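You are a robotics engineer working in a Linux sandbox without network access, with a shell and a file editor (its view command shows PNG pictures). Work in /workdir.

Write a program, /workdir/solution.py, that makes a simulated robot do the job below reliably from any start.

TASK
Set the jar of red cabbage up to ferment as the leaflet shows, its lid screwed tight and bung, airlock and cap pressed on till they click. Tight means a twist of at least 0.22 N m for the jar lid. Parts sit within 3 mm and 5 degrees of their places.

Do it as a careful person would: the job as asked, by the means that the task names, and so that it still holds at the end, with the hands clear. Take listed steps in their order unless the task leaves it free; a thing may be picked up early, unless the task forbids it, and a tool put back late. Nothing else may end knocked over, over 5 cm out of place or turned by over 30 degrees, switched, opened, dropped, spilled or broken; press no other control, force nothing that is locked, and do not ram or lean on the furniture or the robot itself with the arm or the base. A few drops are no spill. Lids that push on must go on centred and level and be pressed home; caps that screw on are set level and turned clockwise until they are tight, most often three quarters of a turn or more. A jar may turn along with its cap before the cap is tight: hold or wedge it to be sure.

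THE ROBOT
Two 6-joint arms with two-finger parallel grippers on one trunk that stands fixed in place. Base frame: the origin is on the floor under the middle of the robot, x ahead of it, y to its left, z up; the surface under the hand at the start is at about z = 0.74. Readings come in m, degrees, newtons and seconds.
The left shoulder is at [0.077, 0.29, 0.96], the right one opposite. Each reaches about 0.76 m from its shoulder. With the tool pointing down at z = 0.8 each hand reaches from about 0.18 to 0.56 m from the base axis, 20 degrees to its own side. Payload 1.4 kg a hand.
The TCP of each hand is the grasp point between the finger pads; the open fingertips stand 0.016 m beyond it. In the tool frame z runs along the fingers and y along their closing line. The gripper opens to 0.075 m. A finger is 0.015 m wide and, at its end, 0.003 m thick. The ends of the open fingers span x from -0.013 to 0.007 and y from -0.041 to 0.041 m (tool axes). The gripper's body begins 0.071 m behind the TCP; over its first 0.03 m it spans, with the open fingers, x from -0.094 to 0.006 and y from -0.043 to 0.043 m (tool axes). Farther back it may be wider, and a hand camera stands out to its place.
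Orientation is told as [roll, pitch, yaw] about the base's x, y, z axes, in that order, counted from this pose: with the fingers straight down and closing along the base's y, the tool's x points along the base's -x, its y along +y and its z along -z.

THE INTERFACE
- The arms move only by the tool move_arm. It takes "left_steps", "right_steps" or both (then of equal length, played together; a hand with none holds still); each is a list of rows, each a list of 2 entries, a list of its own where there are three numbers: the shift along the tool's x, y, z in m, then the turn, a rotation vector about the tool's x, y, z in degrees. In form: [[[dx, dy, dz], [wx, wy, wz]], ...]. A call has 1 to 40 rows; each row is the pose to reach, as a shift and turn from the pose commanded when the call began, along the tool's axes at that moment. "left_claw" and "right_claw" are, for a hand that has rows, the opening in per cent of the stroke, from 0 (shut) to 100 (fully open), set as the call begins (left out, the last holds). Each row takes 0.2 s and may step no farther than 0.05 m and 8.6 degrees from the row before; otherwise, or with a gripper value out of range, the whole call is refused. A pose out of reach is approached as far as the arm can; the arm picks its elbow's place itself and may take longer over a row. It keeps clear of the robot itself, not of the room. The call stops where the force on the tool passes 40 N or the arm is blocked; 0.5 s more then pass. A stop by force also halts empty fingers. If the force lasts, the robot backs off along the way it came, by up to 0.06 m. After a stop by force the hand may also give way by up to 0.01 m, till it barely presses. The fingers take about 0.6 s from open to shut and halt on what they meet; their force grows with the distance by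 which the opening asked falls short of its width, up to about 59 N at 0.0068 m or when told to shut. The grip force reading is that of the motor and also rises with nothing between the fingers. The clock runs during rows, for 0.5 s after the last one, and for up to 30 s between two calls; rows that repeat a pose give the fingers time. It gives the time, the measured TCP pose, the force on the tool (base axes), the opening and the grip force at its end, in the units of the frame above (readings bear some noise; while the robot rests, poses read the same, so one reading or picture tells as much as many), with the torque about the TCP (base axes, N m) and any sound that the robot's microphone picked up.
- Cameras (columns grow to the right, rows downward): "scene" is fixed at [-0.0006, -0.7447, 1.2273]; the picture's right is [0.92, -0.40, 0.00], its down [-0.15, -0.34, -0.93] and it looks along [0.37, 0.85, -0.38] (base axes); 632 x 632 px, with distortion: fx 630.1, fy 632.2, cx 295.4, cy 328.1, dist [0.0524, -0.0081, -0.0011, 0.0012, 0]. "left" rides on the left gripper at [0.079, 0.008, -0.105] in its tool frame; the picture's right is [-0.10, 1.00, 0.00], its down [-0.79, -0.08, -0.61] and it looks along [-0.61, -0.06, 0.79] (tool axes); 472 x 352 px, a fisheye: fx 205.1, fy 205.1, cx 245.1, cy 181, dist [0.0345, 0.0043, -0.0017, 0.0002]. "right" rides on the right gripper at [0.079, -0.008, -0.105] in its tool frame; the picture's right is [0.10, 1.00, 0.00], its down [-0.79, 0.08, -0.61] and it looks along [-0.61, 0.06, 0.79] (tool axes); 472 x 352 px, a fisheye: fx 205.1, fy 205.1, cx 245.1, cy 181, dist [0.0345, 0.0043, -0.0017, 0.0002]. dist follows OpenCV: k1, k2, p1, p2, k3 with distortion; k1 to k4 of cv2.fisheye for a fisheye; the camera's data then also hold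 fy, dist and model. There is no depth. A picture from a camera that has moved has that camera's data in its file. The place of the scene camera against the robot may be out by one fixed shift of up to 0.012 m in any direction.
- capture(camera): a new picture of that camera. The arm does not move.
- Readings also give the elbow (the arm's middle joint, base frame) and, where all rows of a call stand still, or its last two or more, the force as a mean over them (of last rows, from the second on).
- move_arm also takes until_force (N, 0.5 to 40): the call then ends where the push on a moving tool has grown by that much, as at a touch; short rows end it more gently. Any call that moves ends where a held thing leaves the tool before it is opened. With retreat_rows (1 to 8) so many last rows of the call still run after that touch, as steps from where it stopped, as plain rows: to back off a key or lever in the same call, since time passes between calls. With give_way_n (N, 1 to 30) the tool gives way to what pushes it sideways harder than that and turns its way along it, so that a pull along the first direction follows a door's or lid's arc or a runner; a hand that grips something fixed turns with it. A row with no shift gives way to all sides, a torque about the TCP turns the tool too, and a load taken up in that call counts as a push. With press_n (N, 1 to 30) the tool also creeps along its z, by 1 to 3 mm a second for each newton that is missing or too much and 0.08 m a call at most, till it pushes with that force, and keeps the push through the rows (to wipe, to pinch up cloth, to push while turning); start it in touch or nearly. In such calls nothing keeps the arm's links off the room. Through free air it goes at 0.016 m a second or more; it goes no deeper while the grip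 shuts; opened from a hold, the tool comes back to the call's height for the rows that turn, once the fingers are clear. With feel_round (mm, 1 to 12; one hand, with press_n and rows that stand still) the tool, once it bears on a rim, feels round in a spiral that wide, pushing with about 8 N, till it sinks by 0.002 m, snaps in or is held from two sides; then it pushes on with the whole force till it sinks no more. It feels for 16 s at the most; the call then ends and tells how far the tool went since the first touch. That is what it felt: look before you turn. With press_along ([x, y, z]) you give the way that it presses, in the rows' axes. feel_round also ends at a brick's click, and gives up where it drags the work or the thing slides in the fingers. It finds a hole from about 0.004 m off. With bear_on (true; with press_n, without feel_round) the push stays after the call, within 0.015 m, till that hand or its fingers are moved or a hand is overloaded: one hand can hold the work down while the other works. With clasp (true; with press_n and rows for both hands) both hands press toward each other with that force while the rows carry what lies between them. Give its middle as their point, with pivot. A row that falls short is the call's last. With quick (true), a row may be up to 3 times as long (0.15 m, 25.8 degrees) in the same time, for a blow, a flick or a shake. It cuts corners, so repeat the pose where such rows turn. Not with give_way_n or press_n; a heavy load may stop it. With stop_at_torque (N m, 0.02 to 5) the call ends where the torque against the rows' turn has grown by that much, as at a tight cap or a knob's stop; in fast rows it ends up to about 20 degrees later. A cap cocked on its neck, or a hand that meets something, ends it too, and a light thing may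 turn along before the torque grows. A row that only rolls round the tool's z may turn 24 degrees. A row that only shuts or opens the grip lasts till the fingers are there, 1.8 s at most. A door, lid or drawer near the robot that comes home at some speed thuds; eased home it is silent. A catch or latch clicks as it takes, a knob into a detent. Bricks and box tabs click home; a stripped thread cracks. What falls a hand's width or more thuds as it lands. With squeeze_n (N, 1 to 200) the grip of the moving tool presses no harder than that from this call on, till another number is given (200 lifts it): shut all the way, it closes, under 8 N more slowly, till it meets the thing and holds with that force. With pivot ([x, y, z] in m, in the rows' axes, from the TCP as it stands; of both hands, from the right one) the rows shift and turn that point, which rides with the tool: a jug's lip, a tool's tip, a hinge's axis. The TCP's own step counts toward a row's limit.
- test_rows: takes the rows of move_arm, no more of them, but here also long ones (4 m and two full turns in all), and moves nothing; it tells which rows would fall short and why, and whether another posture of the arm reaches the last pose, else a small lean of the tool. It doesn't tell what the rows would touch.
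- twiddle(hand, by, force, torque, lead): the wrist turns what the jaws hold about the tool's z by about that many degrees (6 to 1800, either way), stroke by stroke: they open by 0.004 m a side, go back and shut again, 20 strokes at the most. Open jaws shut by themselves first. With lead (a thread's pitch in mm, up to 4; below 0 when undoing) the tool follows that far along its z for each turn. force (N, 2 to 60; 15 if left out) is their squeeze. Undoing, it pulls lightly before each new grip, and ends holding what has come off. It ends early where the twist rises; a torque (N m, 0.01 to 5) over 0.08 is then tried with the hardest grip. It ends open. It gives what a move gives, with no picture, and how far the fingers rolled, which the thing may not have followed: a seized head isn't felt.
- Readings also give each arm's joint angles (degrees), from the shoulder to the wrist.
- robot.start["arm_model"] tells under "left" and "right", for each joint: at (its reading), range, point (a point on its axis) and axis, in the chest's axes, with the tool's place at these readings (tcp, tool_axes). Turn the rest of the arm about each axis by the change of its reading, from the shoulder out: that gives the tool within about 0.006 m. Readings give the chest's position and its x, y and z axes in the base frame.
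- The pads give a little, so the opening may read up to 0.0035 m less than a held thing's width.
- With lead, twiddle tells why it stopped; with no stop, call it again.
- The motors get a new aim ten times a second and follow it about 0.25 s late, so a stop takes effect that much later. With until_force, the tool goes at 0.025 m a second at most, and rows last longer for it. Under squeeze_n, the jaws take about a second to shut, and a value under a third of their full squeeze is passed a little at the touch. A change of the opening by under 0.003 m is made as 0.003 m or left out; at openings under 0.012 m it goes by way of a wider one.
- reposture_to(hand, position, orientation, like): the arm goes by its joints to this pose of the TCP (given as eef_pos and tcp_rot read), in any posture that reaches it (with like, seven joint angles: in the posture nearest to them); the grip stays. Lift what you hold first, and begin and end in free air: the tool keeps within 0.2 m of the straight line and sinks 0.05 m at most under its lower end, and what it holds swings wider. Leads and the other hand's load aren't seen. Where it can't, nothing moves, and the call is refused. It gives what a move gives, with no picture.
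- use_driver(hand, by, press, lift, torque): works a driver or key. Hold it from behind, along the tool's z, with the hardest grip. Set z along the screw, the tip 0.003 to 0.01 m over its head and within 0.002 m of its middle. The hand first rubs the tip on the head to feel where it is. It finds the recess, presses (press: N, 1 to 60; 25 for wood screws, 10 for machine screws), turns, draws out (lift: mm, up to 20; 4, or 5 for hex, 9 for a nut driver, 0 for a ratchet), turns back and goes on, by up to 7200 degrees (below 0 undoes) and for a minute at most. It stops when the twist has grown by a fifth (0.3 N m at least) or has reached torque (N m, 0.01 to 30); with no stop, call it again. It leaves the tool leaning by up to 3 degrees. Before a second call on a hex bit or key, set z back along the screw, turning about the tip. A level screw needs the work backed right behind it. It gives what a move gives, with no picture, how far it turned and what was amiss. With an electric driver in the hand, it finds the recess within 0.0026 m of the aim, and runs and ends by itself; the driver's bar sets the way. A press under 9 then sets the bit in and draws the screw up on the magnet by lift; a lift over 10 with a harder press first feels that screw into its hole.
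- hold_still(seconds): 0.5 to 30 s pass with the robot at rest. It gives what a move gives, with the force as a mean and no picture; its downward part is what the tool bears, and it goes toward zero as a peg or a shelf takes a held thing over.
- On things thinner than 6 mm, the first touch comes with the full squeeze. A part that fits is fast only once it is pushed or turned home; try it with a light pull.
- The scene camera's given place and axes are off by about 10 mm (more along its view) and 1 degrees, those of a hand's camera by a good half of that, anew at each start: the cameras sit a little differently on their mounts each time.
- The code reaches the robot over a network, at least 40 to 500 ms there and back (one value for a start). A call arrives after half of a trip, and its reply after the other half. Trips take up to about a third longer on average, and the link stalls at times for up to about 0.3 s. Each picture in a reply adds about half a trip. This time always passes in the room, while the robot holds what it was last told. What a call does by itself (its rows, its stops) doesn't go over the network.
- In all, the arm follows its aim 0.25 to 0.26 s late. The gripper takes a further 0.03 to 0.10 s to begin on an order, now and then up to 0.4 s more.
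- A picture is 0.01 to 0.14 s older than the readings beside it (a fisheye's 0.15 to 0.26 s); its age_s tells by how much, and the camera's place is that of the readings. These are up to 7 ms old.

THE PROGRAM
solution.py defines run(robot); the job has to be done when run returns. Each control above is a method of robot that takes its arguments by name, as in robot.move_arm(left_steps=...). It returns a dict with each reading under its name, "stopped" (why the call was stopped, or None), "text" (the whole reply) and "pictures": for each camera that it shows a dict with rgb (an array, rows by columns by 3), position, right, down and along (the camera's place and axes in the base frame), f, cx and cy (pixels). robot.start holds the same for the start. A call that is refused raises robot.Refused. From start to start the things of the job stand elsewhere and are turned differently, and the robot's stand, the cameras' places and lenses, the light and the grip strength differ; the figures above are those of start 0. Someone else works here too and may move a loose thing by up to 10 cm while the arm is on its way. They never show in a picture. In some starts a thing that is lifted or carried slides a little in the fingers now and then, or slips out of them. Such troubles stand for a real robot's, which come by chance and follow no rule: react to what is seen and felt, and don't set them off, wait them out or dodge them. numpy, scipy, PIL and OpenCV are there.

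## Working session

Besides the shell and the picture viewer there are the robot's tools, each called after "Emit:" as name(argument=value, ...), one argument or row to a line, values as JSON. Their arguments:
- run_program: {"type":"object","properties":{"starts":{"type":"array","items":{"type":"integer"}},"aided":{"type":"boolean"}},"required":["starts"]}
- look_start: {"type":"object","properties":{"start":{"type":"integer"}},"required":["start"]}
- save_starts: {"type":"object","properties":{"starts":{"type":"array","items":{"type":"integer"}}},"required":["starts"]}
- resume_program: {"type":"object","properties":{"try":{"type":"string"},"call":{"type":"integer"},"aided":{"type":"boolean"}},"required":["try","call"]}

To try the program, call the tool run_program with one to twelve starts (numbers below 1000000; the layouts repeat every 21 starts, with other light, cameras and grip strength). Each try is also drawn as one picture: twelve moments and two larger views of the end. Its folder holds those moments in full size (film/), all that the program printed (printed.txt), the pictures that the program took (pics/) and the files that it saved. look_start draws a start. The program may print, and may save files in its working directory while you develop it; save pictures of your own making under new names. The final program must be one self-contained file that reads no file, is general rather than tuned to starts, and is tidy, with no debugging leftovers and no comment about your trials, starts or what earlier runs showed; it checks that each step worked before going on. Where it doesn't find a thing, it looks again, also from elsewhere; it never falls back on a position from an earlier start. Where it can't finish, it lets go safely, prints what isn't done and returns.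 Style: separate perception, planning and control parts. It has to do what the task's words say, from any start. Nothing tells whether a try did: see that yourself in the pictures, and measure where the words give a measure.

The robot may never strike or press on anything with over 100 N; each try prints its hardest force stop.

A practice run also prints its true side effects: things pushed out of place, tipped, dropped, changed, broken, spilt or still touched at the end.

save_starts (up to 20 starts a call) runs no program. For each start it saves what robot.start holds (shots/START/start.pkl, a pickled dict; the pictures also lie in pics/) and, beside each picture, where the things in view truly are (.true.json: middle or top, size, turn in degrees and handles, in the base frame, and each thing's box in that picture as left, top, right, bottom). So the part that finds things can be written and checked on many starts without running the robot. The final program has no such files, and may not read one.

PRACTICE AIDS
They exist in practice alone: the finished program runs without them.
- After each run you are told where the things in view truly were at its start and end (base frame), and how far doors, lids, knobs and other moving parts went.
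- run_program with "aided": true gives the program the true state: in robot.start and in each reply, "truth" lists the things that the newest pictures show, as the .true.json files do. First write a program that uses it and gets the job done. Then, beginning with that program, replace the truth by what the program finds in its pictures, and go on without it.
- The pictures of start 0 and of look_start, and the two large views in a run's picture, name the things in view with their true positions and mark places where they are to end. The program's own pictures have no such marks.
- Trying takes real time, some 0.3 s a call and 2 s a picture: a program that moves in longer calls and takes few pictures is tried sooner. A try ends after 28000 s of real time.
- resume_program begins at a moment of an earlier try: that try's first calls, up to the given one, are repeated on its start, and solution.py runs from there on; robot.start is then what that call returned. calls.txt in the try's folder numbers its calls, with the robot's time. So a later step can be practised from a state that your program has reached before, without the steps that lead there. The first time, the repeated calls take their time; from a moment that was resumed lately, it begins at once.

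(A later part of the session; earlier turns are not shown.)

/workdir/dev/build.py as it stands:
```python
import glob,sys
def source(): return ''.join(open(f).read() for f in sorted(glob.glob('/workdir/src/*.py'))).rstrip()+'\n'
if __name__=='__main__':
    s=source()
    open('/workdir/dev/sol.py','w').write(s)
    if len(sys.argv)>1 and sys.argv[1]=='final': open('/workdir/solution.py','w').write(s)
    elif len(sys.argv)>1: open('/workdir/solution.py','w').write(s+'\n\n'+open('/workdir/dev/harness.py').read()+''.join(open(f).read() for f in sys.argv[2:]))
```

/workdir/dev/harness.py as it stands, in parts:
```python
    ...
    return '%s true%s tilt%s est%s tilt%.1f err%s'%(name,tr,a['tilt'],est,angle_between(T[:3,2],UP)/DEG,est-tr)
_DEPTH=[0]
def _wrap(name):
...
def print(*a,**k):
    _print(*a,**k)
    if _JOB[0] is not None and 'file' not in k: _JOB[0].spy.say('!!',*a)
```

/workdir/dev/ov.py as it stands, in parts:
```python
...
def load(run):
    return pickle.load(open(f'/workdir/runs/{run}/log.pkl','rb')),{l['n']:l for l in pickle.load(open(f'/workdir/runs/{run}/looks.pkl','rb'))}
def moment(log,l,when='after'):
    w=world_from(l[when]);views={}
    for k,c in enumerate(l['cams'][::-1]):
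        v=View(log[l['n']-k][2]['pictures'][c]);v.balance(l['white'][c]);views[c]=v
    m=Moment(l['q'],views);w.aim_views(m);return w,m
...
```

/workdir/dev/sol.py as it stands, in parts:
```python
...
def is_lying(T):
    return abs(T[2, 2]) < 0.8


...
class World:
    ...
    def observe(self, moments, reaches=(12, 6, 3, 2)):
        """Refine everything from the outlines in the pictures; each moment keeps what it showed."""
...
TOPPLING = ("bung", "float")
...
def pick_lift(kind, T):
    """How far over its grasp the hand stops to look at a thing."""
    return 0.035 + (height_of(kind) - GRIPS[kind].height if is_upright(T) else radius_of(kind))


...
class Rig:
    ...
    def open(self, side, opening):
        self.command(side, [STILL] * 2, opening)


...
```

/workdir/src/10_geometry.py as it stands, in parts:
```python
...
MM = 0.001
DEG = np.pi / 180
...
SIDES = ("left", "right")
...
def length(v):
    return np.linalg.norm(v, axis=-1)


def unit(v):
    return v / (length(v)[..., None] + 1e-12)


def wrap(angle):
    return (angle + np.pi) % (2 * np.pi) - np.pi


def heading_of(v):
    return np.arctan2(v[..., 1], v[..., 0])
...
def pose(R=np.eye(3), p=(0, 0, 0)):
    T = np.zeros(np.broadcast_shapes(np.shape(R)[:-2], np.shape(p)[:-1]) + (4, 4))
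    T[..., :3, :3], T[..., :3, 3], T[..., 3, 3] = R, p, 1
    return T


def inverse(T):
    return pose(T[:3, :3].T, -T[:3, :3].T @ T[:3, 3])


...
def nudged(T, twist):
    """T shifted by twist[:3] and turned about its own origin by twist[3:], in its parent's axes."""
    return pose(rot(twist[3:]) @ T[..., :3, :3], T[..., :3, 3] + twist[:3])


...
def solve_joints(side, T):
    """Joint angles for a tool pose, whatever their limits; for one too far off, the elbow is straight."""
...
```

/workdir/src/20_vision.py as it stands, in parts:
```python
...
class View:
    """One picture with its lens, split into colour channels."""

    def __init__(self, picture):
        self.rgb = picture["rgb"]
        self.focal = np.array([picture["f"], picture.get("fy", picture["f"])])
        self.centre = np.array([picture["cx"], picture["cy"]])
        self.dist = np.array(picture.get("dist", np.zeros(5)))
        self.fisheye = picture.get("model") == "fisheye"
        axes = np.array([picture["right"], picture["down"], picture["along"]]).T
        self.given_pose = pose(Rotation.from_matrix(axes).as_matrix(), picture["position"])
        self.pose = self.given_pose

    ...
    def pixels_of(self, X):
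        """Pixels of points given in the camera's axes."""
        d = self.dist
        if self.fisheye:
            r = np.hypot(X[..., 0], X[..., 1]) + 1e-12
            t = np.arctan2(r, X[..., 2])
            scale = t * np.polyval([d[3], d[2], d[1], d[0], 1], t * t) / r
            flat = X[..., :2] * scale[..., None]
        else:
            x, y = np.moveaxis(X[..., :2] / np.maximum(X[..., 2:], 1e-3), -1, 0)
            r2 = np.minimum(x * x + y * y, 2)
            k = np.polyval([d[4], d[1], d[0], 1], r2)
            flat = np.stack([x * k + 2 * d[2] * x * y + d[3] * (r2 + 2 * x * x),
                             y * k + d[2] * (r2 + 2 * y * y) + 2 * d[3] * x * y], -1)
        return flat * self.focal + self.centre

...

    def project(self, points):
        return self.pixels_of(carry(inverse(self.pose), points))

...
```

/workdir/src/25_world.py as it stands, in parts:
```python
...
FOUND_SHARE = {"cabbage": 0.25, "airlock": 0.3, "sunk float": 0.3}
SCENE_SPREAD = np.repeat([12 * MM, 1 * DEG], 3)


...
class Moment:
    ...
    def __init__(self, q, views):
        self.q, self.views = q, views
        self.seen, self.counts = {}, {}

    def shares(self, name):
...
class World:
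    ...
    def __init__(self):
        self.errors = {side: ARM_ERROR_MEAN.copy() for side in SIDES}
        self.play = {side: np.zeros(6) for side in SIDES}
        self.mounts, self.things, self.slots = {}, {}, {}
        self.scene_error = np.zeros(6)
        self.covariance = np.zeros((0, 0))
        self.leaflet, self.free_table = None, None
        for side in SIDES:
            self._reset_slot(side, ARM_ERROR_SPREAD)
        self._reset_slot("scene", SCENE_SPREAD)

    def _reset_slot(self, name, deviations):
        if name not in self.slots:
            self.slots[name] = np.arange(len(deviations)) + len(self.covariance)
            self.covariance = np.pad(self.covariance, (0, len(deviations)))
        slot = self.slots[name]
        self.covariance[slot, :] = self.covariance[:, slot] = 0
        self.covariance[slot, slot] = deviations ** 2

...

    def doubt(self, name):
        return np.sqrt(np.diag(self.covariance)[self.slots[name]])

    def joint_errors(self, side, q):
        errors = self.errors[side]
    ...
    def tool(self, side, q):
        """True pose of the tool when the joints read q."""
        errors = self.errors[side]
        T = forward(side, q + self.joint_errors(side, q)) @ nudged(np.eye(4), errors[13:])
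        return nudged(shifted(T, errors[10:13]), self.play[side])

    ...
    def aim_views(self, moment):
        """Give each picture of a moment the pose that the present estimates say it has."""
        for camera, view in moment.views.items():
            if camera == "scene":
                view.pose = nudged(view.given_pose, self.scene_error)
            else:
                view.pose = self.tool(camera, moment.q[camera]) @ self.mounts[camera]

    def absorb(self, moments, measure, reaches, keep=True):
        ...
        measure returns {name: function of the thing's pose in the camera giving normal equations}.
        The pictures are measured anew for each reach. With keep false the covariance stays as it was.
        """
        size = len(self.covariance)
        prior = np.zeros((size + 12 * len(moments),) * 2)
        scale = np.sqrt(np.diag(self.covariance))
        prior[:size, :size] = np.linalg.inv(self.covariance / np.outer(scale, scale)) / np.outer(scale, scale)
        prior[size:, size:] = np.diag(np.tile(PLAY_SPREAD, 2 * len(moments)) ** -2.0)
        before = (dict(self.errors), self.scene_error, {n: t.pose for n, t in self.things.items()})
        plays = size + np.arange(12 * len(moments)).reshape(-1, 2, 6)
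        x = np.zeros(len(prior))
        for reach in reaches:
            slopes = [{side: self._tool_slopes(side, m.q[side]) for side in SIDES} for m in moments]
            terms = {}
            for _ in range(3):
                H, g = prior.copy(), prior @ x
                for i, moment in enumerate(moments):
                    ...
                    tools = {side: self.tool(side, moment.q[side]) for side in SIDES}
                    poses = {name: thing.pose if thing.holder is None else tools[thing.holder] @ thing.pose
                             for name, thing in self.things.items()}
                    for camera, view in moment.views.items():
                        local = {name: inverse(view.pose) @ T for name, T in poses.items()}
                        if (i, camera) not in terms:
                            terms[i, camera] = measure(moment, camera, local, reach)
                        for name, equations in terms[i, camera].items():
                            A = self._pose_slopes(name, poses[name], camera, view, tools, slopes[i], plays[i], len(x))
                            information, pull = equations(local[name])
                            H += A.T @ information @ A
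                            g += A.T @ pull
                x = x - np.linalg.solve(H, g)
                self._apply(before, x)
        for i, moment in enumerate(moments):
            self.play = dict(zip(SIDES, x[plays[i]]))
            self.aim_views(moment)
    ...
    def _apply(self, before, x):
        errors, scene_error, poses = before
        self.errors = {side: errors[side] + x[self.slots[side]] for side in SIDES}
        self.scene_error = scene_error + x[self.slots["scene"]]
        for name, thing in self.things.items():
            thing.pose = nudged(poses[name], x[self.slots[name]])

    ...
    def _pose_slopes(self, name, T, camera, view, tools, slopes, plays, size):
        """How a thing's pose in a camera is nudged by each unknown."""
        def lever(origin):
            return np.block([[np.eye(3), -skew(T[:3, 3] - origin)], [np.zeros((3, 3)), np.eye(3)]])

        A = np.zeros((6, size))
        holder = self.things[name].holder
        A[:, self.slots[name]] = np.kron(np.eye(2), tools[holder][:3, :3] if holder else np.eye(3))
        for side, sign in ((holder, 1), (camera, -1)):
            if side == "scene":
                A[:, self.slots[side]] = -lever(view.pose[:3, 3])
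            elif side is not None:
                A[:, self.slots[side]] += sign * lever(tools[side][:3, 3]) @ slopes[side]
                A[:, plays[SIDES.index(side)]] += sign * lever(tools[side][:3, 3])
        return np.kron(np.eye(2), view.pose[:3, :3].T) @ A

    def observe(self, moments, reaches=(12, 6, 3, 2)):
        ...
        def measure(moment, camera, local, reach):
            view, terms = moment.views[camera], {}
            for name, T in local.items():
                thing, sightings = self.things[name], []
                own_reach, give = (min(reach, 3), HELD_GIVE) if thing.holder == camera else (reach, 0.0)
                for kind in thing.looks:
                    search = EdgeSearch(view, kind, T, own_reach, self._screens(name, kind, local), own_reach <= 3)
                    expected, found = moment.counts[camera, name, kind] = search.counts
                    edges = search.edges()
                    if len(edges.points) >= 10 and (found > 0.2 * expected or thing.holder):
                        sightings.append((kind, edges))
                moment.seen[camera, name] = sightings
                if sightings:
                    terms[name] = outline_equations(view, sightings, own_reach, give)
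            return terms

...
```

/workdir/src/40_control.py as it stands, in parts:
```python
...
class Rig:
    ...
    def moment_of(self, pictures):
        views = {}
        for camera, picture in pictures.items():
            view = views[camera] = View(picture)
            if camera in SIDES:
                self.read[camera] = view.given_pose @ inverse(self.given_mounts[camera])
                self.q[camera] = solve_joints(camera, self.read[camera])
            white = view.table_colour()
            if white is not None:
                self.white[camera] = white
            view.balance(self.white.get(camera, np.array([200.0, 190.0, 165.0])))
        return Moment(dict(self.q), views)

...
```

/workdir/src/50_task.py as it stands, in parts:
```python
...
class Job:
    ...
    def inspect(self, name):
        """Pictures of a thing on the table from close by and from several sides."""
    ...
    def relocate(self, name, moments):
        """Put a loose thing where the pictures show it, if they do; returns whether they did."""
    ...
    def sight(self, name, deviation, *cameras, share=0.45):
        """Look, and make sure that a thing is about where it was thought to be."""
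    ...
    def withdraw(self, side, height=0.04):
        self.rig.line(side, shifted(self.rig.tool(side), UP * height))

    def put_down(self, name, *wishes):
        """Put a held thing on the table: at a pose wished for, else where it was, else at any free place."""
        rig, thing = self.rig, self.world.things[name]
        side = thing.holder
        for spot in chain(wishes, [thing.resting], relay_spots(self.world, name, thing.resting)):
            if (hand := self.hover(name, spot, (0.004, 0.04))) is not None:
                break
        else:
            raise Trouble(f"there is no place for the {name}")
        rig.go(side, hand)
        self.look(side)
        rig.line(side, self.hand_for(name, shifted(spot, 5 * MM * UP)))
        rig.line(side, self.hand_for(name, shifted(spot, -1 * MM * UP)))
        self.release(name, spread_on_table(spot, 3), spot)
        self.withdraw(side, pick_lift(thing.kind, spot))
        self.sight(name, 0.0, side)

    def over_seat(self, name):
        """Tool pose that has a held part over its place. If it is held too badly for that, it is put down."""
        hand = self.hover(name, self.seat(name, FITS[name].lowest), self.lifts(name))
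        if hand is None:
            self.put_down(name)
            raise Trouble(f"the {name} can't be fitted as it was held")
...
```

```bash
cd /workdir && sed -n 330,600p src/50_task*
```

```text
    def is_in(self, name):
        self.look()
        return self.offset(name)[2] < (FITS[name].entry + FITS[name].inside) / 2 + 0.3 * MM

    def enter(self, name):
        """Line a held part up over its place and lower it till it has gone in."""
        rig, fit, thing = self.rig, FITS[name], self.world.things[name]
        rig.sounds = ""
        for ahead, beside in AIMS:
            aim = self.aim(name, fit.base, ahead, beside)
            self.line_up(name, fit.entry + 4.5 * MM, fit.base, aim)
            goal = shifted(self.seat(name, fit.inside - 1.5 * MM), aim)
            rig.line(thing.holder, self.hand_for(name, goal), step=3 * MM)
            if self.is_in(name):
                return
            if name in PUSH_FITS:
                rig.press(thing.holder, thing.pose[:3, 3], 3, self.offset(name)[2] - fit.inside + 1 * MM)
                if self.is_in(name):
                    return
            self.withdraw(thing.holder, 6 * MM)
            self.world.loosen(name, IN_HAND_SPREAD, GRIPS[thing.kind].height)
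        self.withdraw(thing.holder)
        self.put_down(name)
        raise Trouble(f"the {name} doesn't go in")

    def lower(self, name):
        """Take a part that has gone in as far down as the fingers have room, and centre it there.

        A weight is centred in the jar, and so draws the grid there by its stem. As its hole has some play,
        the second weight is held a little to the far side of wherever the first has come to lie.
        """
        rig, world, fit = self.rig, self.world, FITS[name]
        thing = world.things[name]
        base = "jar" if thing.kind == "weight" else fit.base
        aim = self.aim(name, base)
        if name == "weight 2":
            aim[:2] -= np.clip(0.6 * (self.offset("weight 1", base) - aim)[:2], -1 * MM, 1 * MM)
        room = rig.room(thing.holder, laden=False)
        room.opening = GRIPS[thing.kind].width + 2 * RELEASE_PLAY
        heights = np.arange(max(self.offset(name)[2], fit.rest + 2 * MM), fit.rest + 1.5 * MM, -1 * MM)
        hands = np.array([self.hand_for(name, self.seat(name, height)) for height in heights])
        q = world.joints_for(thing.holder, hands)
        free = ((room.clearance(q) > 2 * MM) & (joint_room(q) > 0)) | (heights > fit.lowest - 1.5 * MM)
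        lowest = np.cumprod(free).sum() - 1
        rig.line(thing.holder, hands[lowest], step=6 * MM)
        if thing.kind == "weight":
            world.slide(self.stack[1:], 2 * MM)
        self.line_up(name, heights[lowest], base, aim)

    def leave(self, name, height):
        """Let go of a part that stays on the jar at this height, and take the hand away."""
        world, fit = self.world, FITS[name]
        side = world.things[name].holder
        self.release(name, spread(1, 1, 1))
        world.attach(name, fit.base, height, spread(0.5, 1, 0.5))
        if name not in self.stack:
            self.stack.append(name)
        self.withdraw(side, max(0.04, fit.entry - fit.lowest))

    def press_home(self, name):
        """Press a held part down till it clicks or the arm can do no more, and let go of it."""
        rig, thing, rest = self.rig, self.world.things[name], FITS[name].rest
        force = 0.0
        try:
            rig.shut(thing.holder, 40)
            force = rig.press(thing.holder, thing.pose[:3, 3], HARDEST_PUSH, self.offset(name)[2] - rest + 5 * MM)
        finally:
            if rig.snapped() or force >= HARDEST_PUSH:
                self.fastened.add(name)
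            self.leave(name, rest if name in self.fastened else max(self.offset(name)[2], rest))

    def press_again(self, name):
        plan = plan_press(self.world, name)
        if plan is None:
            raise Trouble(f"the {name} can't be gripped again")
        self.grasp(name, plan.side, plan.hand)
        self.rig.sounds = ""
        self.press_home(name)
        self.post_observer(plan.side, name)
        if name not in self.fastened:
            raise Trouble(f"the {name} didn't click")

    # ---- the lid

    def on_knob(self, heading, tilt, rise=0.0):
        lid = self.world.things["lid"].pose
        return standing(lid[:2, 3], lid[2, 3] + rise) @ hand_on("lid", heading, tilt)

    def turn_lid(self, stroke, torques):
        """One clockwise stroke, which adds its readings to torques. Returns whether the lid is tight.

        Once the twist rises, the hand bears down on the jar so that this doesn't turn along.
        """
        rig, (side, tilt, first, last) = self.rig, stroke
        heading, twist = first, 0.0

        def rise(heading):
            return THREAD_PITCH * (heading - first) / (2 * np.pi)

        while heading > last + 1 * DEG and twist < TIGHT_TORQUE:
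            closing = twist > CLOSING_TORQUE
            sweep = min(heading - last, (15 if not closing else 3 if twist < 0.3 else 2) * DEG)
            path = [rig.loaded_joints(side, self.on_knob(a, tilt, rise(a)), GRASP_POINT, -UP * (12 if closing else 3))
                    for a in np.linspace(heading, heading - sweep, 4)]
            rig.lead(side, rig.way_to(side, path[0]) + path[1:])
            heading -= sweep
            torques.append(rig.reply[side + "_ft_torque"][2])
            twist = min(torques[-1] - np.median(torques), np.inf if closing else TIGHT_TORQUE - 0.01)
        tight = twist >= TIGHT_TORQUE
        unloaded = self.on_knob(heading + 3 * DEG * tight, tilt, rise(heading))
        rig.lead(side, rig.way_to(side, self.world.joints_for(side, unloaded)))
        rig.open(side, KNOB_OPENING)
        self.world.slide(["lid"], 0.0, UP * rise(heading))
        return tight

    def screw_lid(self):
        rig, world = self.rig, self.world
        stroke = plan_stroke(world, self.seat("lid", FITS["lid"].rest))
        if stroke is None:
            raise Trouble("no hand can turn the lid")
        side, tilt, first, last = stroke
        rig.park(other_side(side))
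        rig.go(side, self.on_knob(first, tilt, 0.03), KNOB_OPENING)
        self.sight("lid", 4 * MM, side)
        rig.line(side, self.on_knob(first, tilt, LID_LIFT))
        torques = [0.0] * 3
        for _ in range(int(1.4 * THREAD_TURN / (first - last)) + 2):
            world.loosen("lid", spread(0.1, 1.5, 0.1))
            self.sight("lid", 2 * MM, side)
            rig.settle(side, self.on_knob(first, tilt), 1.2 * MM)
            if not is_gripped("lid", rig.shut(side, GRIPS["lid"].squeeze)):
                raise Trouble("the fingers missed the lid's knob")
            if self.turn_lid(stroke, torques):
                self.fastened.add("lid")
                self.withdraw(side)
                return self.post_observer(side, "lid")
            self.withdraw(side, LID_LIFT)
            headings = np.linspace(last, first, int((first - last) / (6 * DEG)) + 2)
            rig.follow(side, world.joints_for(side, self.on_knob(headings, tilt, LID_LIFT)))
        raise Trouble("the lid doesn't get tight")

    # ---- the steps

    def check(self, name):
        """Make sure by eye that a part sits on the jar, low enough and level."""
        world, fit = self.world, FITS[name]
        if name == "float":
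            world.set_looks(name, "sunk float")
        world.slide(self.stack, 2 * MM)
        if fit.base == "grid":
            world.slide(self.stack[1:], 2 * MM)
        world.attach(name, fit.base, fit.rest, spread(0.5 if name in self.fastened else 1.5, 3, 2))
        seen = self.look().shows(name)
        high, tilt = self.offset(name)[2] - fit.rest, angle_between(world.things[name].pose[:3, 2], UP)
        if seen and (high > 3 * MM or tilt > 5 * DEG):
            self.fastened.discard(name)
            raise Trouble(f"the {name} sits {high / MM:.0f} mm high and {tilt / DEG:.0f} degrees askew")
        if not seen and name not in self.fastened:
            self.seek_fallen(name)
        world.attach(name, fit.base, fit.rest, spread(0.3 if name in self.fastened else 1.0, 0.5, 0.3))
        if name in ("weight 2", "float"):
            for hidden in ("grid", "weight 1", "weight 2", name):
                world.set_looks(hidden)

    def fit(self, name):
        """Do what is left to do for one part."""
        self.find(name)
        if name in self.stack and name not in self.fastened and not self.look().shows(name):
            self.seek_fallen(name)
        if name not in self.stack:
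            if self.world.things[name].holder is None:
                self.take(name)
            self.bring(name)
            self.enter(name)
            if name in PUSH_FITS:
                self.press_home(name)
            elif name == "lid":
                self.leave(name, FITS[name].inside)
            else:
                self.lower(name)
                self.leave(name, FITS[name].rest)
        if name == "lid" and name not in self.fastened:
            self.screw_lid()
        if name in PUSH_FITS and name not in self.fastened:
            self.press_again(name)
        self.check(name)

    def note_slip(self, name):
        """A part has left the fingers: right over its place it has probably dropped in, elsewhere it is lost."""
        if length(self.offset(name)[:2]) < 5 * MM:
            self.leave(name, FITS[name].inside)
        else:
            self.world.let_go(name, self.rig.q, spread(1, 1, 1), standing((0, 0)))
            self.lost.add(name)

    def recover(self):
        """Get both hands into free air, and note what they have lost."""
        rig, world = self.rig, self.world
        for side in SIDES:
            with suppress(Trouble):
                rig.relax(side)
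                name = world.held_by(side)
                if name and not is_gripped(world.things[name].kind, rig.width(side)):
                    self.note_slip(name)
                if world.held_by(side) is None and rig.opening[side] == 0:
                    rig.open(side, min(rig.width(side) + 0.016, STROKE))
                if rig.room(side).clearance(rig.q[side])[0] < 0.03:
                    self.withdraw(side, 0.05)

    def complete(self, name):
        self.searched = set()
        for _ in range(ATTEMPTS):
            try:
                return self.fit(name)
            except Trouble as trouble:
                print(f"Fitting the {name}: {trouble}.")
                self.recover()
        raise Trouble(f"the {name} could not be fitted")

    def finish(self):
        """Put down what the hands still hold and take them away from the work."""
        for side in SIDES * 3:
            try:
                if name := self.world.held_by(side):
                    self.put_down(name)
                self.rig.park(side)
            except Trouble:
                self.recover()


def run(robot):
    job, left = Job(robot), list(PARTS)
    try:
        job.survey()
        while left:
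            job.complete(left[0])
            left.pop(0)
    except Exception as trouble:
        print(f"Giving up ({trouble}). Not fitted: {', '.join(left)}.")
    job.finish()
```

```bash
cd /workdir && cp -r src /tmp/src_033 && grep -n "\.seen\|scene\|doubt" dev/*.py | grep -v "^dev/sol.py" | cut -c1-200 | head -40; cat > dev/unused.py <<'EOF'
import ast,re,sys,collections
s=open('/workdir/dev/sol.py').read();t=ast.parse(s)
names=collections.Counter()
for n in ast.walk(t):
    if isinstance(n,ast.Name) and isinstance(n.ctx,ast.Load): names[n.id]+=1
    if isinstance(n,ast.Attribute) and isinstance(n.ctx,ast.Load): names[n.attr]+=1
defs=set()
for n in ast.walk(t):
    if isinstance(n,(ast.FunctionDef,ast.ClassDef)): defs.add(n.name)
    if isinstance(n,ast.Name) and isinstance(n.ctx,ast.Store): defs.add(n.id)
    if isinstance(n,ast.Attribute) and isinstance(n.ctx,ast.Store): defs.add(n.attr)
    if isinstance(n,ast.alias): defs.add(n.asname or n.name)
print('unused',sorted(d for d in defs if not names[d]))
for f in ast.walk(t):
    if isinstance(f,ast.FunctionDef):
        loads={n.id for n in ast.walk(f) if isinstance(n,ast.Name) and isinstance(n.ctx,ast.Load)}
        st={n.id for n in ast.walk(f) if isinstance(n,ast.Name) and isinstance(n.ctx,ast.Store)}|{a.arg for a in f.args.args+f.args.kwonlyargs}
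        u=st-loads-{'_','self'}
        if u: print('local unused',f.name,u)
for i,l in enumerate(s.split('\n')):
    if len(l)>120: print('long',i+1,len(l))
if '\n\n\n\n' in s: print('extra blank lines')
print(len(s.split('\n')),'lines')
EOF
python3 dev/build.py && python3 dev/unused.py
```

```text
dev/e1.py:10:    rig.line(side,job.hand_for(name,jar(.11)()));job.look(side,'scene') if 0 else job.look(side)
dev/e1.py:16:    rig.capture('scene')
dev/e7.py:10:    rig.settle(side,job.hand_for(name,on('bung',.191)()));rig.capture('scene')
dev/harness.py:78:        if t.holder: job.spy.say('   held',compare(job,n),'inhand',carry(t.pose,UP*GRIPS[t.kind].height)*1000,'sd',self.doubt(n)[:3]*1000)
dev/lay.py:4:    for c in ['scene','left','right']:
dev/lay.py:17:    print(i,s['left_eef_pos'],s['right_eef_pos'],s['left_tcp_rot'],s['right_tcp_rot'], s['pictures']['scene']['position'], round(s['pictures']['scene']['f']),s['pictures']['left']['f'],s
dev/leaf.py:3:    s=pickle.load(open(f'shots/{i}/start.pkl','rb')); p=s['pictures']['scene']
dev/mont.py:10:        if crop!='-' and cam!='scene':
dev/relook.py:16:            for k,e in m.seen.get((c,name),[]): dots(im,e.pixels,sc,(0,0,255));print('   ',c,k,'misfit med %.2f mad %.2f'%(np.median(edge_misfit(v,e,Tc)),np.median(np.abs(edge_misfit(
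dev/rz.py:14:        for k,e in m.seen.get((c,name),[]): dots(im,e.pixels,sc,(0,0,255));dots(im,e.pixels+1/sc,sc,(0,0,255))
dev/t_survey.py:30:        for (cam,n),L in m.seen.items():
unused ['_', '__init__', 'doubt', 'run', 'wrap']
extra blank lines
2257 lines
```

```bash
cd /workdir && cat dev/ov.py dev/ovw.sh dev/moves.py dev/rel.py dev/t_sv.py; ls dev; ls runs/028_start10; cat runs/028_start10/printed.txt | head -20
```

```text
import sys,pickle
sys.path.insert(0,'/workdir/dev')
from sol import *
np.set_printoptions(precision=2,suppress=True,linewidth=190)
def world_from(d):
    w=World();w.__dict__.update(pickle.loads(pickle.dumps(d)));th=w.things;w.things={}
    for n,x in th.items():
        t=Thing(x['kind'],x['pose']);t.__dict__.update(x);w.things[n]=t
    return w
def load(run):
    return pickle.load(open(f'/workdir/runs/{run}/log.pkl','rb')),{l['n']:l for l in pickle.load(open(f'/workdir/runs/{run}/looks.pkl','rb'))}
def moment(log,l,when='after'):
    w=world_from(l[when]);views={}
    for k,c in enumerate(l['cams'][::-1]):
        v=View(log[l['n']-k][2]['pictures'][c]);v.balance(l['white'][c]);views[c]=v
    m=Moment(l['q'],views);w.aim_views(m);return w,m
def canvas(v,sc): return cv2.resize(v.rgb[...,::-1],None,fx=sc,fy=sc,interpolation=cv2.INTER_CUBIC)
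def dots(im,px,sc,col):
    for p in px:
        p=((p+0.5)*sc-0.5)
        if 0<=p[0]<im.shape[1]-1 and 0<=p[1]<im.shape[0]-1: im[int(round(p[1])),int(round(p[0]))]=col
if __name__=='__main__':
    run,sc,crop,cols=sys.argv[1],int(sys.argv[2]),list(map(int,sys.argv[3].split(','))),int(sys.argv[4]);log,looks=load(run);ims=[]
    for n in sys.argv[5:]:
        w,m=moment(log,looks[int(n)])
        for c,v in m.views.items():
            im=canvas(v,sc)
            for name,t in w.things.items():
                T=inverse(v.pose)@w.pose_of(name,m.q)
                for k in w.things[name].looks:
                    dots(im,outline(v,SHAPES[k],T)[1],sc,(0,255,255))
                if name=='jar':
                    for r,z in((0.043,.15),(0.048,.15)): dots(im,v.pixels_of(carry(T,rim_points(r,z,90)[0])),sc,(0,0,255))
            im=im[crop[1]*sc:crop[3]*sc,crop[0]*sc:crop[2]*sc].copy();cv2.putText(im,f'{n} {c}',(4,14),0,0.5,(0,255,255),1);ims.append(im)
    while len(ims)%cols: ims.append(ims[0]*0)
    cv2.imwrite('/workdir/pics/m.png',np.vstack([np.hstack(ims[i:i+cols]) for i in range(0,len(ims),cols)]))
#!/bin/bash
# overview of runs
for r in "$@"; do for d in /workdir/runs/${r}*; do echo "== $(basename $d)"; grep "!!\|=====.*true\|-- tug\|-- put_down\|-- press_again\|-- scan" $d/trace.txt | sed -E 's/===== (.*) true\[ *([-0-9]+)\. +([-0-9]+)\. +([0-9]+)\. *\] tilt([0-9]+).*/\1(\2,\3,\4,\5)/; s/Fitting the [a-z 12]*: //' | tail -n +2 | tr '\n' ' '; echo; done; done
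import pickle,glob,sys,numpy as np
for d in sorted(sum([glob.glob(f'/workdir/runs/{p}*') for p in sys.argv[1:]],[])):
    try: log=pickle.load(open(d+'/log.pkl','rb'))
    except Exception: continue
    last={};out=[]
    for i,(n,kw,r) in enumerate(log):
        if r.get('stopped') and 'left the tool' in r['stopped']:
            sd='left' if 'left_steps' in kw else 'right';out.append(f"#{i} SLIP z{r[sd+'_eef_pos'][2]:.3f}")
        tr=r.get('truth') or []
        for x in tr:
            k=x['name']
            if k=='pickle weight' or x['centre'][2]>0.77 and k!='pickling jar': 
                if k!='pickle weight': last.pop(k,None)
                continue
            c=np.array(x['centre'])
            if k in last and (np.linalg.norm((c-last[k][0])[:2])>0.02 or abs(x['tilt']-last[k][1])>15): out.append(f"#{i} {k} {np.linalg.norm(c-last[k][0])*1000:.0f}mm tilt{last[k][1]}->{x['tilt']}")
            last[k]=(c,x['tilt'])
    print(d.split('/')[-1],len(log),'; '.join(out))
"""rel.py name run... : truth of a part against the jar while it is near the axis"""
import pickle,numpy as np,sys
for run in sys.argv[2:]:
    log=pickle.load(open(f'/workdir/runs/{run}/log.pkl','rb'));last=None;out=[]
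    for n,(nm,kw,r) in enumerate(log):
        j=[x for x in r.get('truth',[]) if x['name']=='pickling jar']
        if not j: continue
        j=np.array(j[0]['centre'])*[1,1,0]+[0,0,.74]
        t=[(*np.round((np.array(x['centre'])-j)*1000).astype(int).tolist(),x['tilt']) for x in r['truth'] if any(x['name'].endswith(k) for k in sys.argv[1].split(','))]
        t=[x for x in t if abs(x[0])<9 and abs(x[1])<9]
        if t and t!=last: out.append('%d%s:%s'%(n,'*' if any('claw' in k for k in kw) else '',str(t).replace(' ','')[1:-1]));last=t
    print(run,' '.join(out))
import sys,time,glob;sys.path.insert(0,'/workdir/dev')
from ov import *
from t_survey import report
import sol
class R:
    def __init__(s,st): s.start=st
def survey(d):
    log=pickle.load(open(d+'/log.pkl','rb'));job=Job(R(log[0][2]));rig=job.rig;ms=[]
    end=int([l for l in open(d+'/trace.txt') if 'checkpoint survey' in l][0].split()[-1])
    for n,kw,r in log[1:end+1]:
        if n=='capture': ms.append(rig.moment_of({kw['camera']:r['pictures'][kw['camera']]}))
        else: rig._note(r)
    job.scan=lambda:ms;job.inspect=lambda n:print('inspect',n) or []
    job.survey();return job,log
if __name__=='__main__':
    for d in sorted(sum([glob.glob(f'/workdir/runs/{p}*') for p in sys.argv[1:]],[])):
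        try: job,log=survey(d)
        except IndexError: continue
        print(d[-10:],job.lost,[n for n,t in job.world.things.items() if not is_upright(t.pose)],end='');report(job.world,log[0][2]['truth'])
__pycache__
bench.py
build.py
cal1.py
cal2.py
cal3.py
cal4.py
cal_run.py
cam.py
e1.py
e2.py
e3.py
e4.py
e5.py
e6.py
e7.py
e8.py
edgevar.py
feat.py
fing.pkl
fing.py
fric.py
full.py
harness.py
ins.py
kin.py
kin0.py
lay.py
lead.py
leaf.py
mont.py
moves.py
ov.py
ovw.sh
rel.py
relook.py
replay.py
res.py
runs.txt
rz.py
shape.py
slides.py
sol.py
sph.py
stiff.py
stiff2.py
t_plan.py
t_rest.py
t_survey.py
t_sv.py
t_top.py
tr.py
unused.py
v1.py
vis.py
x1.py
x_flip.py
x_lay.py
zoom.py
calls.txt
events.pkl
film
film.png
log.pkl
looks.pkl
pics
printed.txt
solution.py
state_airlock.pkl
state_bung.pkl
state_cap.pkl
state_float.pkl
state_grid.pkl
state_lid.pkl
state_survey.pkl
state_weight1.pkl
state_weight2.pkl
trace.txt
```

```bash
cd /workdir && python3 - <<'EOF'
import re
def sub(f,a,b,c=1):
    p='src/'+f;s=open(p).read();assert s.count(a)>=1,(f,a);assert c==0 or s.count(a)==c,(f,a,s.count(a));open(p,'w').write(s.replace(a,b))
sub('10_geometry.py','''def wrap(angle):
    return (angle + np.pi) % (2 * np.pi) - np.pi


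''','')
sub('20_vision.py','''    """One picture with its lens, split into colour channels."""''','''    """One picture of a hand's camera with its fisheye lens, split into colour channels."""''')
sub('20_vision.py','''        self.focal = np.array([picture["f"], picture.get("fy", picture["f"])])
        self.centre = np.array([picture["cx"], picture["cy"]])
        self.dist = np.array(picture.get("dist", np.zeros(5)))
        self.fisheye = picture.get("model") == "fisheye"
''','''        self.focal = np.array([picture["f"], picture["fy"]])
        self.centre = np.array([picture["cx"], picture["cy"]])
        self.lens = np.r_[picture["dist"][3::-1], 1]
''')
s=open('src/20_vision.py').read()
a=s.index('        d = self.dist\n');b=s.index('    def project(self')
s=s[:a]+'''        aside = np.hypot(X[..., 0], X[..., 1]) + 1e-12
        angle = np.arctan2(aside, X[..., 2])
        scale = angle * np.polyval(self.lens, angle * angle) / aside
        return X[..., :2] * scale[..., None] * self.focal + self.centre

    def rays_of(self, pixels):
        """Unit rays in the camera's axes."""
        pixels = np.asarray(pixels, float)
        flat = (pixels - self.centre) / self.focal
        for _ in range(6):
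            angle = length(flat)[..., None]
            rays = np.concatenate([unit(flat) * np.sin(angle), np.cos(angle)], -1)
            flat = flat + 0.9 * (pixels - self.pixels_of(rays)) / self.focal
        return rays

'''+s[b:]
open('src/20_vision.py','w').write(s)
f='25_world.py'
sub(f,'SCENE_SPREAD = np.repeat([12 * MM, 1 * DEG], 3)\n','')
sub(f,'        self.seen, self.counts = {}, {}\n','        self.counts = {}\n')
sub(f,'        self.scene_error = np.zeros(6)\n','')
sub(f,'        self._reset_slot("scene", SCENE_SPREAD)\n','')
sub(f,'''    def doubt(self, name):
        return np.sqrt(np.diag(self.covariance)[self.slots[name]])

''','')
sub(f,'''            if camera == "scene":
                view.pose = nudged(view.given_pose, self.scene_error)
            else:
                view.pose = self.tool(camera, moment.q[camera]) @ self.mounts[camera]
''','''            view.pose = self.tool(camera, moment.q[camera]) @ self.mounts[camera]
''')
sub(f,'before = (dict(self.errors), self.scene_error, {n: t.pose for n, t in self.things.items()})','before = (dict(self.errors), {name: thing.pose for name, thing in self.things.items()})')
sub(f,'A = self._pose_slopes(name, poses[name], camera, view, tools, slopes[i], plays[i], len(x))','A = self._pose_slopes(name, poses[name], camera, view, tools, slopes[i], plays[i], len(x))')
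sub(f,'''        errors, scene_error, poses = before
''','''        errors, poses = before
''')
sub(f,'''        self.scene_error = scene_error + x[self.slots["scene"]]
''','')
sub(f,'''            if side == "scene":
                A[:, self.slots[side]] = -lever(view.pose[:3, 3])
            elif side is not None:
''','''            if side is not None:
''')
sub(f,'                moment.seen[camera, name] = sightings\n','')
s=open('src/'+f).read().rstrip()+'\n\n\n';open('src/'+f,'w').write(s)
sub('40_control.py','''            if camera in SIDES:
                self.read[camera] = view.given_pose @ inverse(self.given_mounts[camera])
                self.q[camera] = solve_joints(camera, self.read[camera])
''','''            self.read[camera] = view.given_pose @ inverse(self.given_mounts[camera])
            self.q[camera] = solve_joints(camera, self.read[camera])
''')
p='dev/harness.py';s=open(p).read()
s=s.replace('_DEPTH=[0]','World.doubt=lambda self,name: np.sqrt(np.diag(self.covariance)[self.slots[name]])\n_DEPTH=[0]');open(p,'w').write(s)
EOF
head -3 src/28_survey.py | cat -A | head -3; python3 - <<'EOF'
import pickle
s=pickle.load(open('/workdir/shots/0/start.pkl','rb'));print({k:v for k,v in s['pictures']['left'].items() if k!='rgb'})
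EOF
cat > /tmp/ed.py <<'EOF'
def sub(f,a,b,c=1):
    p='/workdir/src/'+f;s=open(p).read();assert s.count(a)==c,(f,a,s.count(a));open(p,'w').write(s.replace(a,b))
EOF
```

```text
PARTS = ("grid", "weight 1", "weight 2", "lid", "bung", "airlock", "float", "cap")$
MAP_STEP = 0.01$
MAP_X, MAP_Y = np.meshgrid(np.arange(0.0, 1.1, MAP_STEP), np.arange(-0.8, 0.8, MAP_STEP), indexing="ij")$
{'position': array([0.2304, 0.1338, 1.1115]), 'right': array([ 0.1018,  0.9948, -0.004 ]), 'down': array([ 0.7871, -0.0781,  0.6118]), 'along': array([ 0.6084, -0.0654, -0.7909]), 'f': 205.1, 'cx': 245.1, 'cy': 181.0, 'fy': 205.1, 'dist': array([ 0.0345,  0.0043, -0.0017,  0.0002]), 'model': 'fisheye', 'age_s': 0.17}
```

```bash
cd /workdir && python3 - <<'EOF'
import sys;sys.path.insert(0,'/tmp')
from ed import sub
sub('50_task.py','''        self.withdraw(side, pick_lift(thing.kind, spot))
        self.sight(name, 0.0, side)
''','''        self.withdraw(side, pick_lift(thing.kind, spot))
        if name in TOPPLING and is_lying(spot):
            moments = self.inspect(name)
            self.relocate(name, moments)
            self.world.observe(moments)
        else:
            self.sight(name, 0.0, side)
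''')
sub('50_task.py','''        """Put a held thing on the table: at a pose wished for, else where it was, else at any free place."""
''','''        """Put a held thing on the table: at a pose wished for, else where it was, else at any free place.

        A part that is laid on its side may tip as the fingers open, and so is looked at closely.
        """
''')
EOF
python3 dev/build.py dev dev/full.py && python3 dev/unused.py && timeout 500 python3 dev/t_sv.py 028_start10 028_start13 2>&1 | tail -5 | cut -c1-400
```

```text
unused ['_', '__init__', 'run']
extra blank lines
2234 lines
28_start10 set() ['airlock'] gauge [ 0.9 -1.1] -0.00 jar[0.3 0.2] stand[-13.7   4.2] grid[-0.3  1. ] weight 1[-1.1  0.5] weight 2[-0.1  0.1] lid[-0.1  1. ] bung[ 0.1 -1.8] float[ 0.5 -0.1] cap[ 0.7 -1. ] airlock[ 0.5 -3.6] ayaw 1
28_start13 set() ['airlock'] gauge [-3.1 -2.9] 0.35 jar[-0.3  0.5] stand[-9.3  2.6] grid[0.4 0.6] weight 1[ 0.3 -0.2] weight 2[0.7 0.6] lid[0.4 0. ] bung[ 0.2 -1.7] float[-1.2 -0.3] cap[-0.5  0.5] airlock[ 0.3 -0.5] ayaw 1
```

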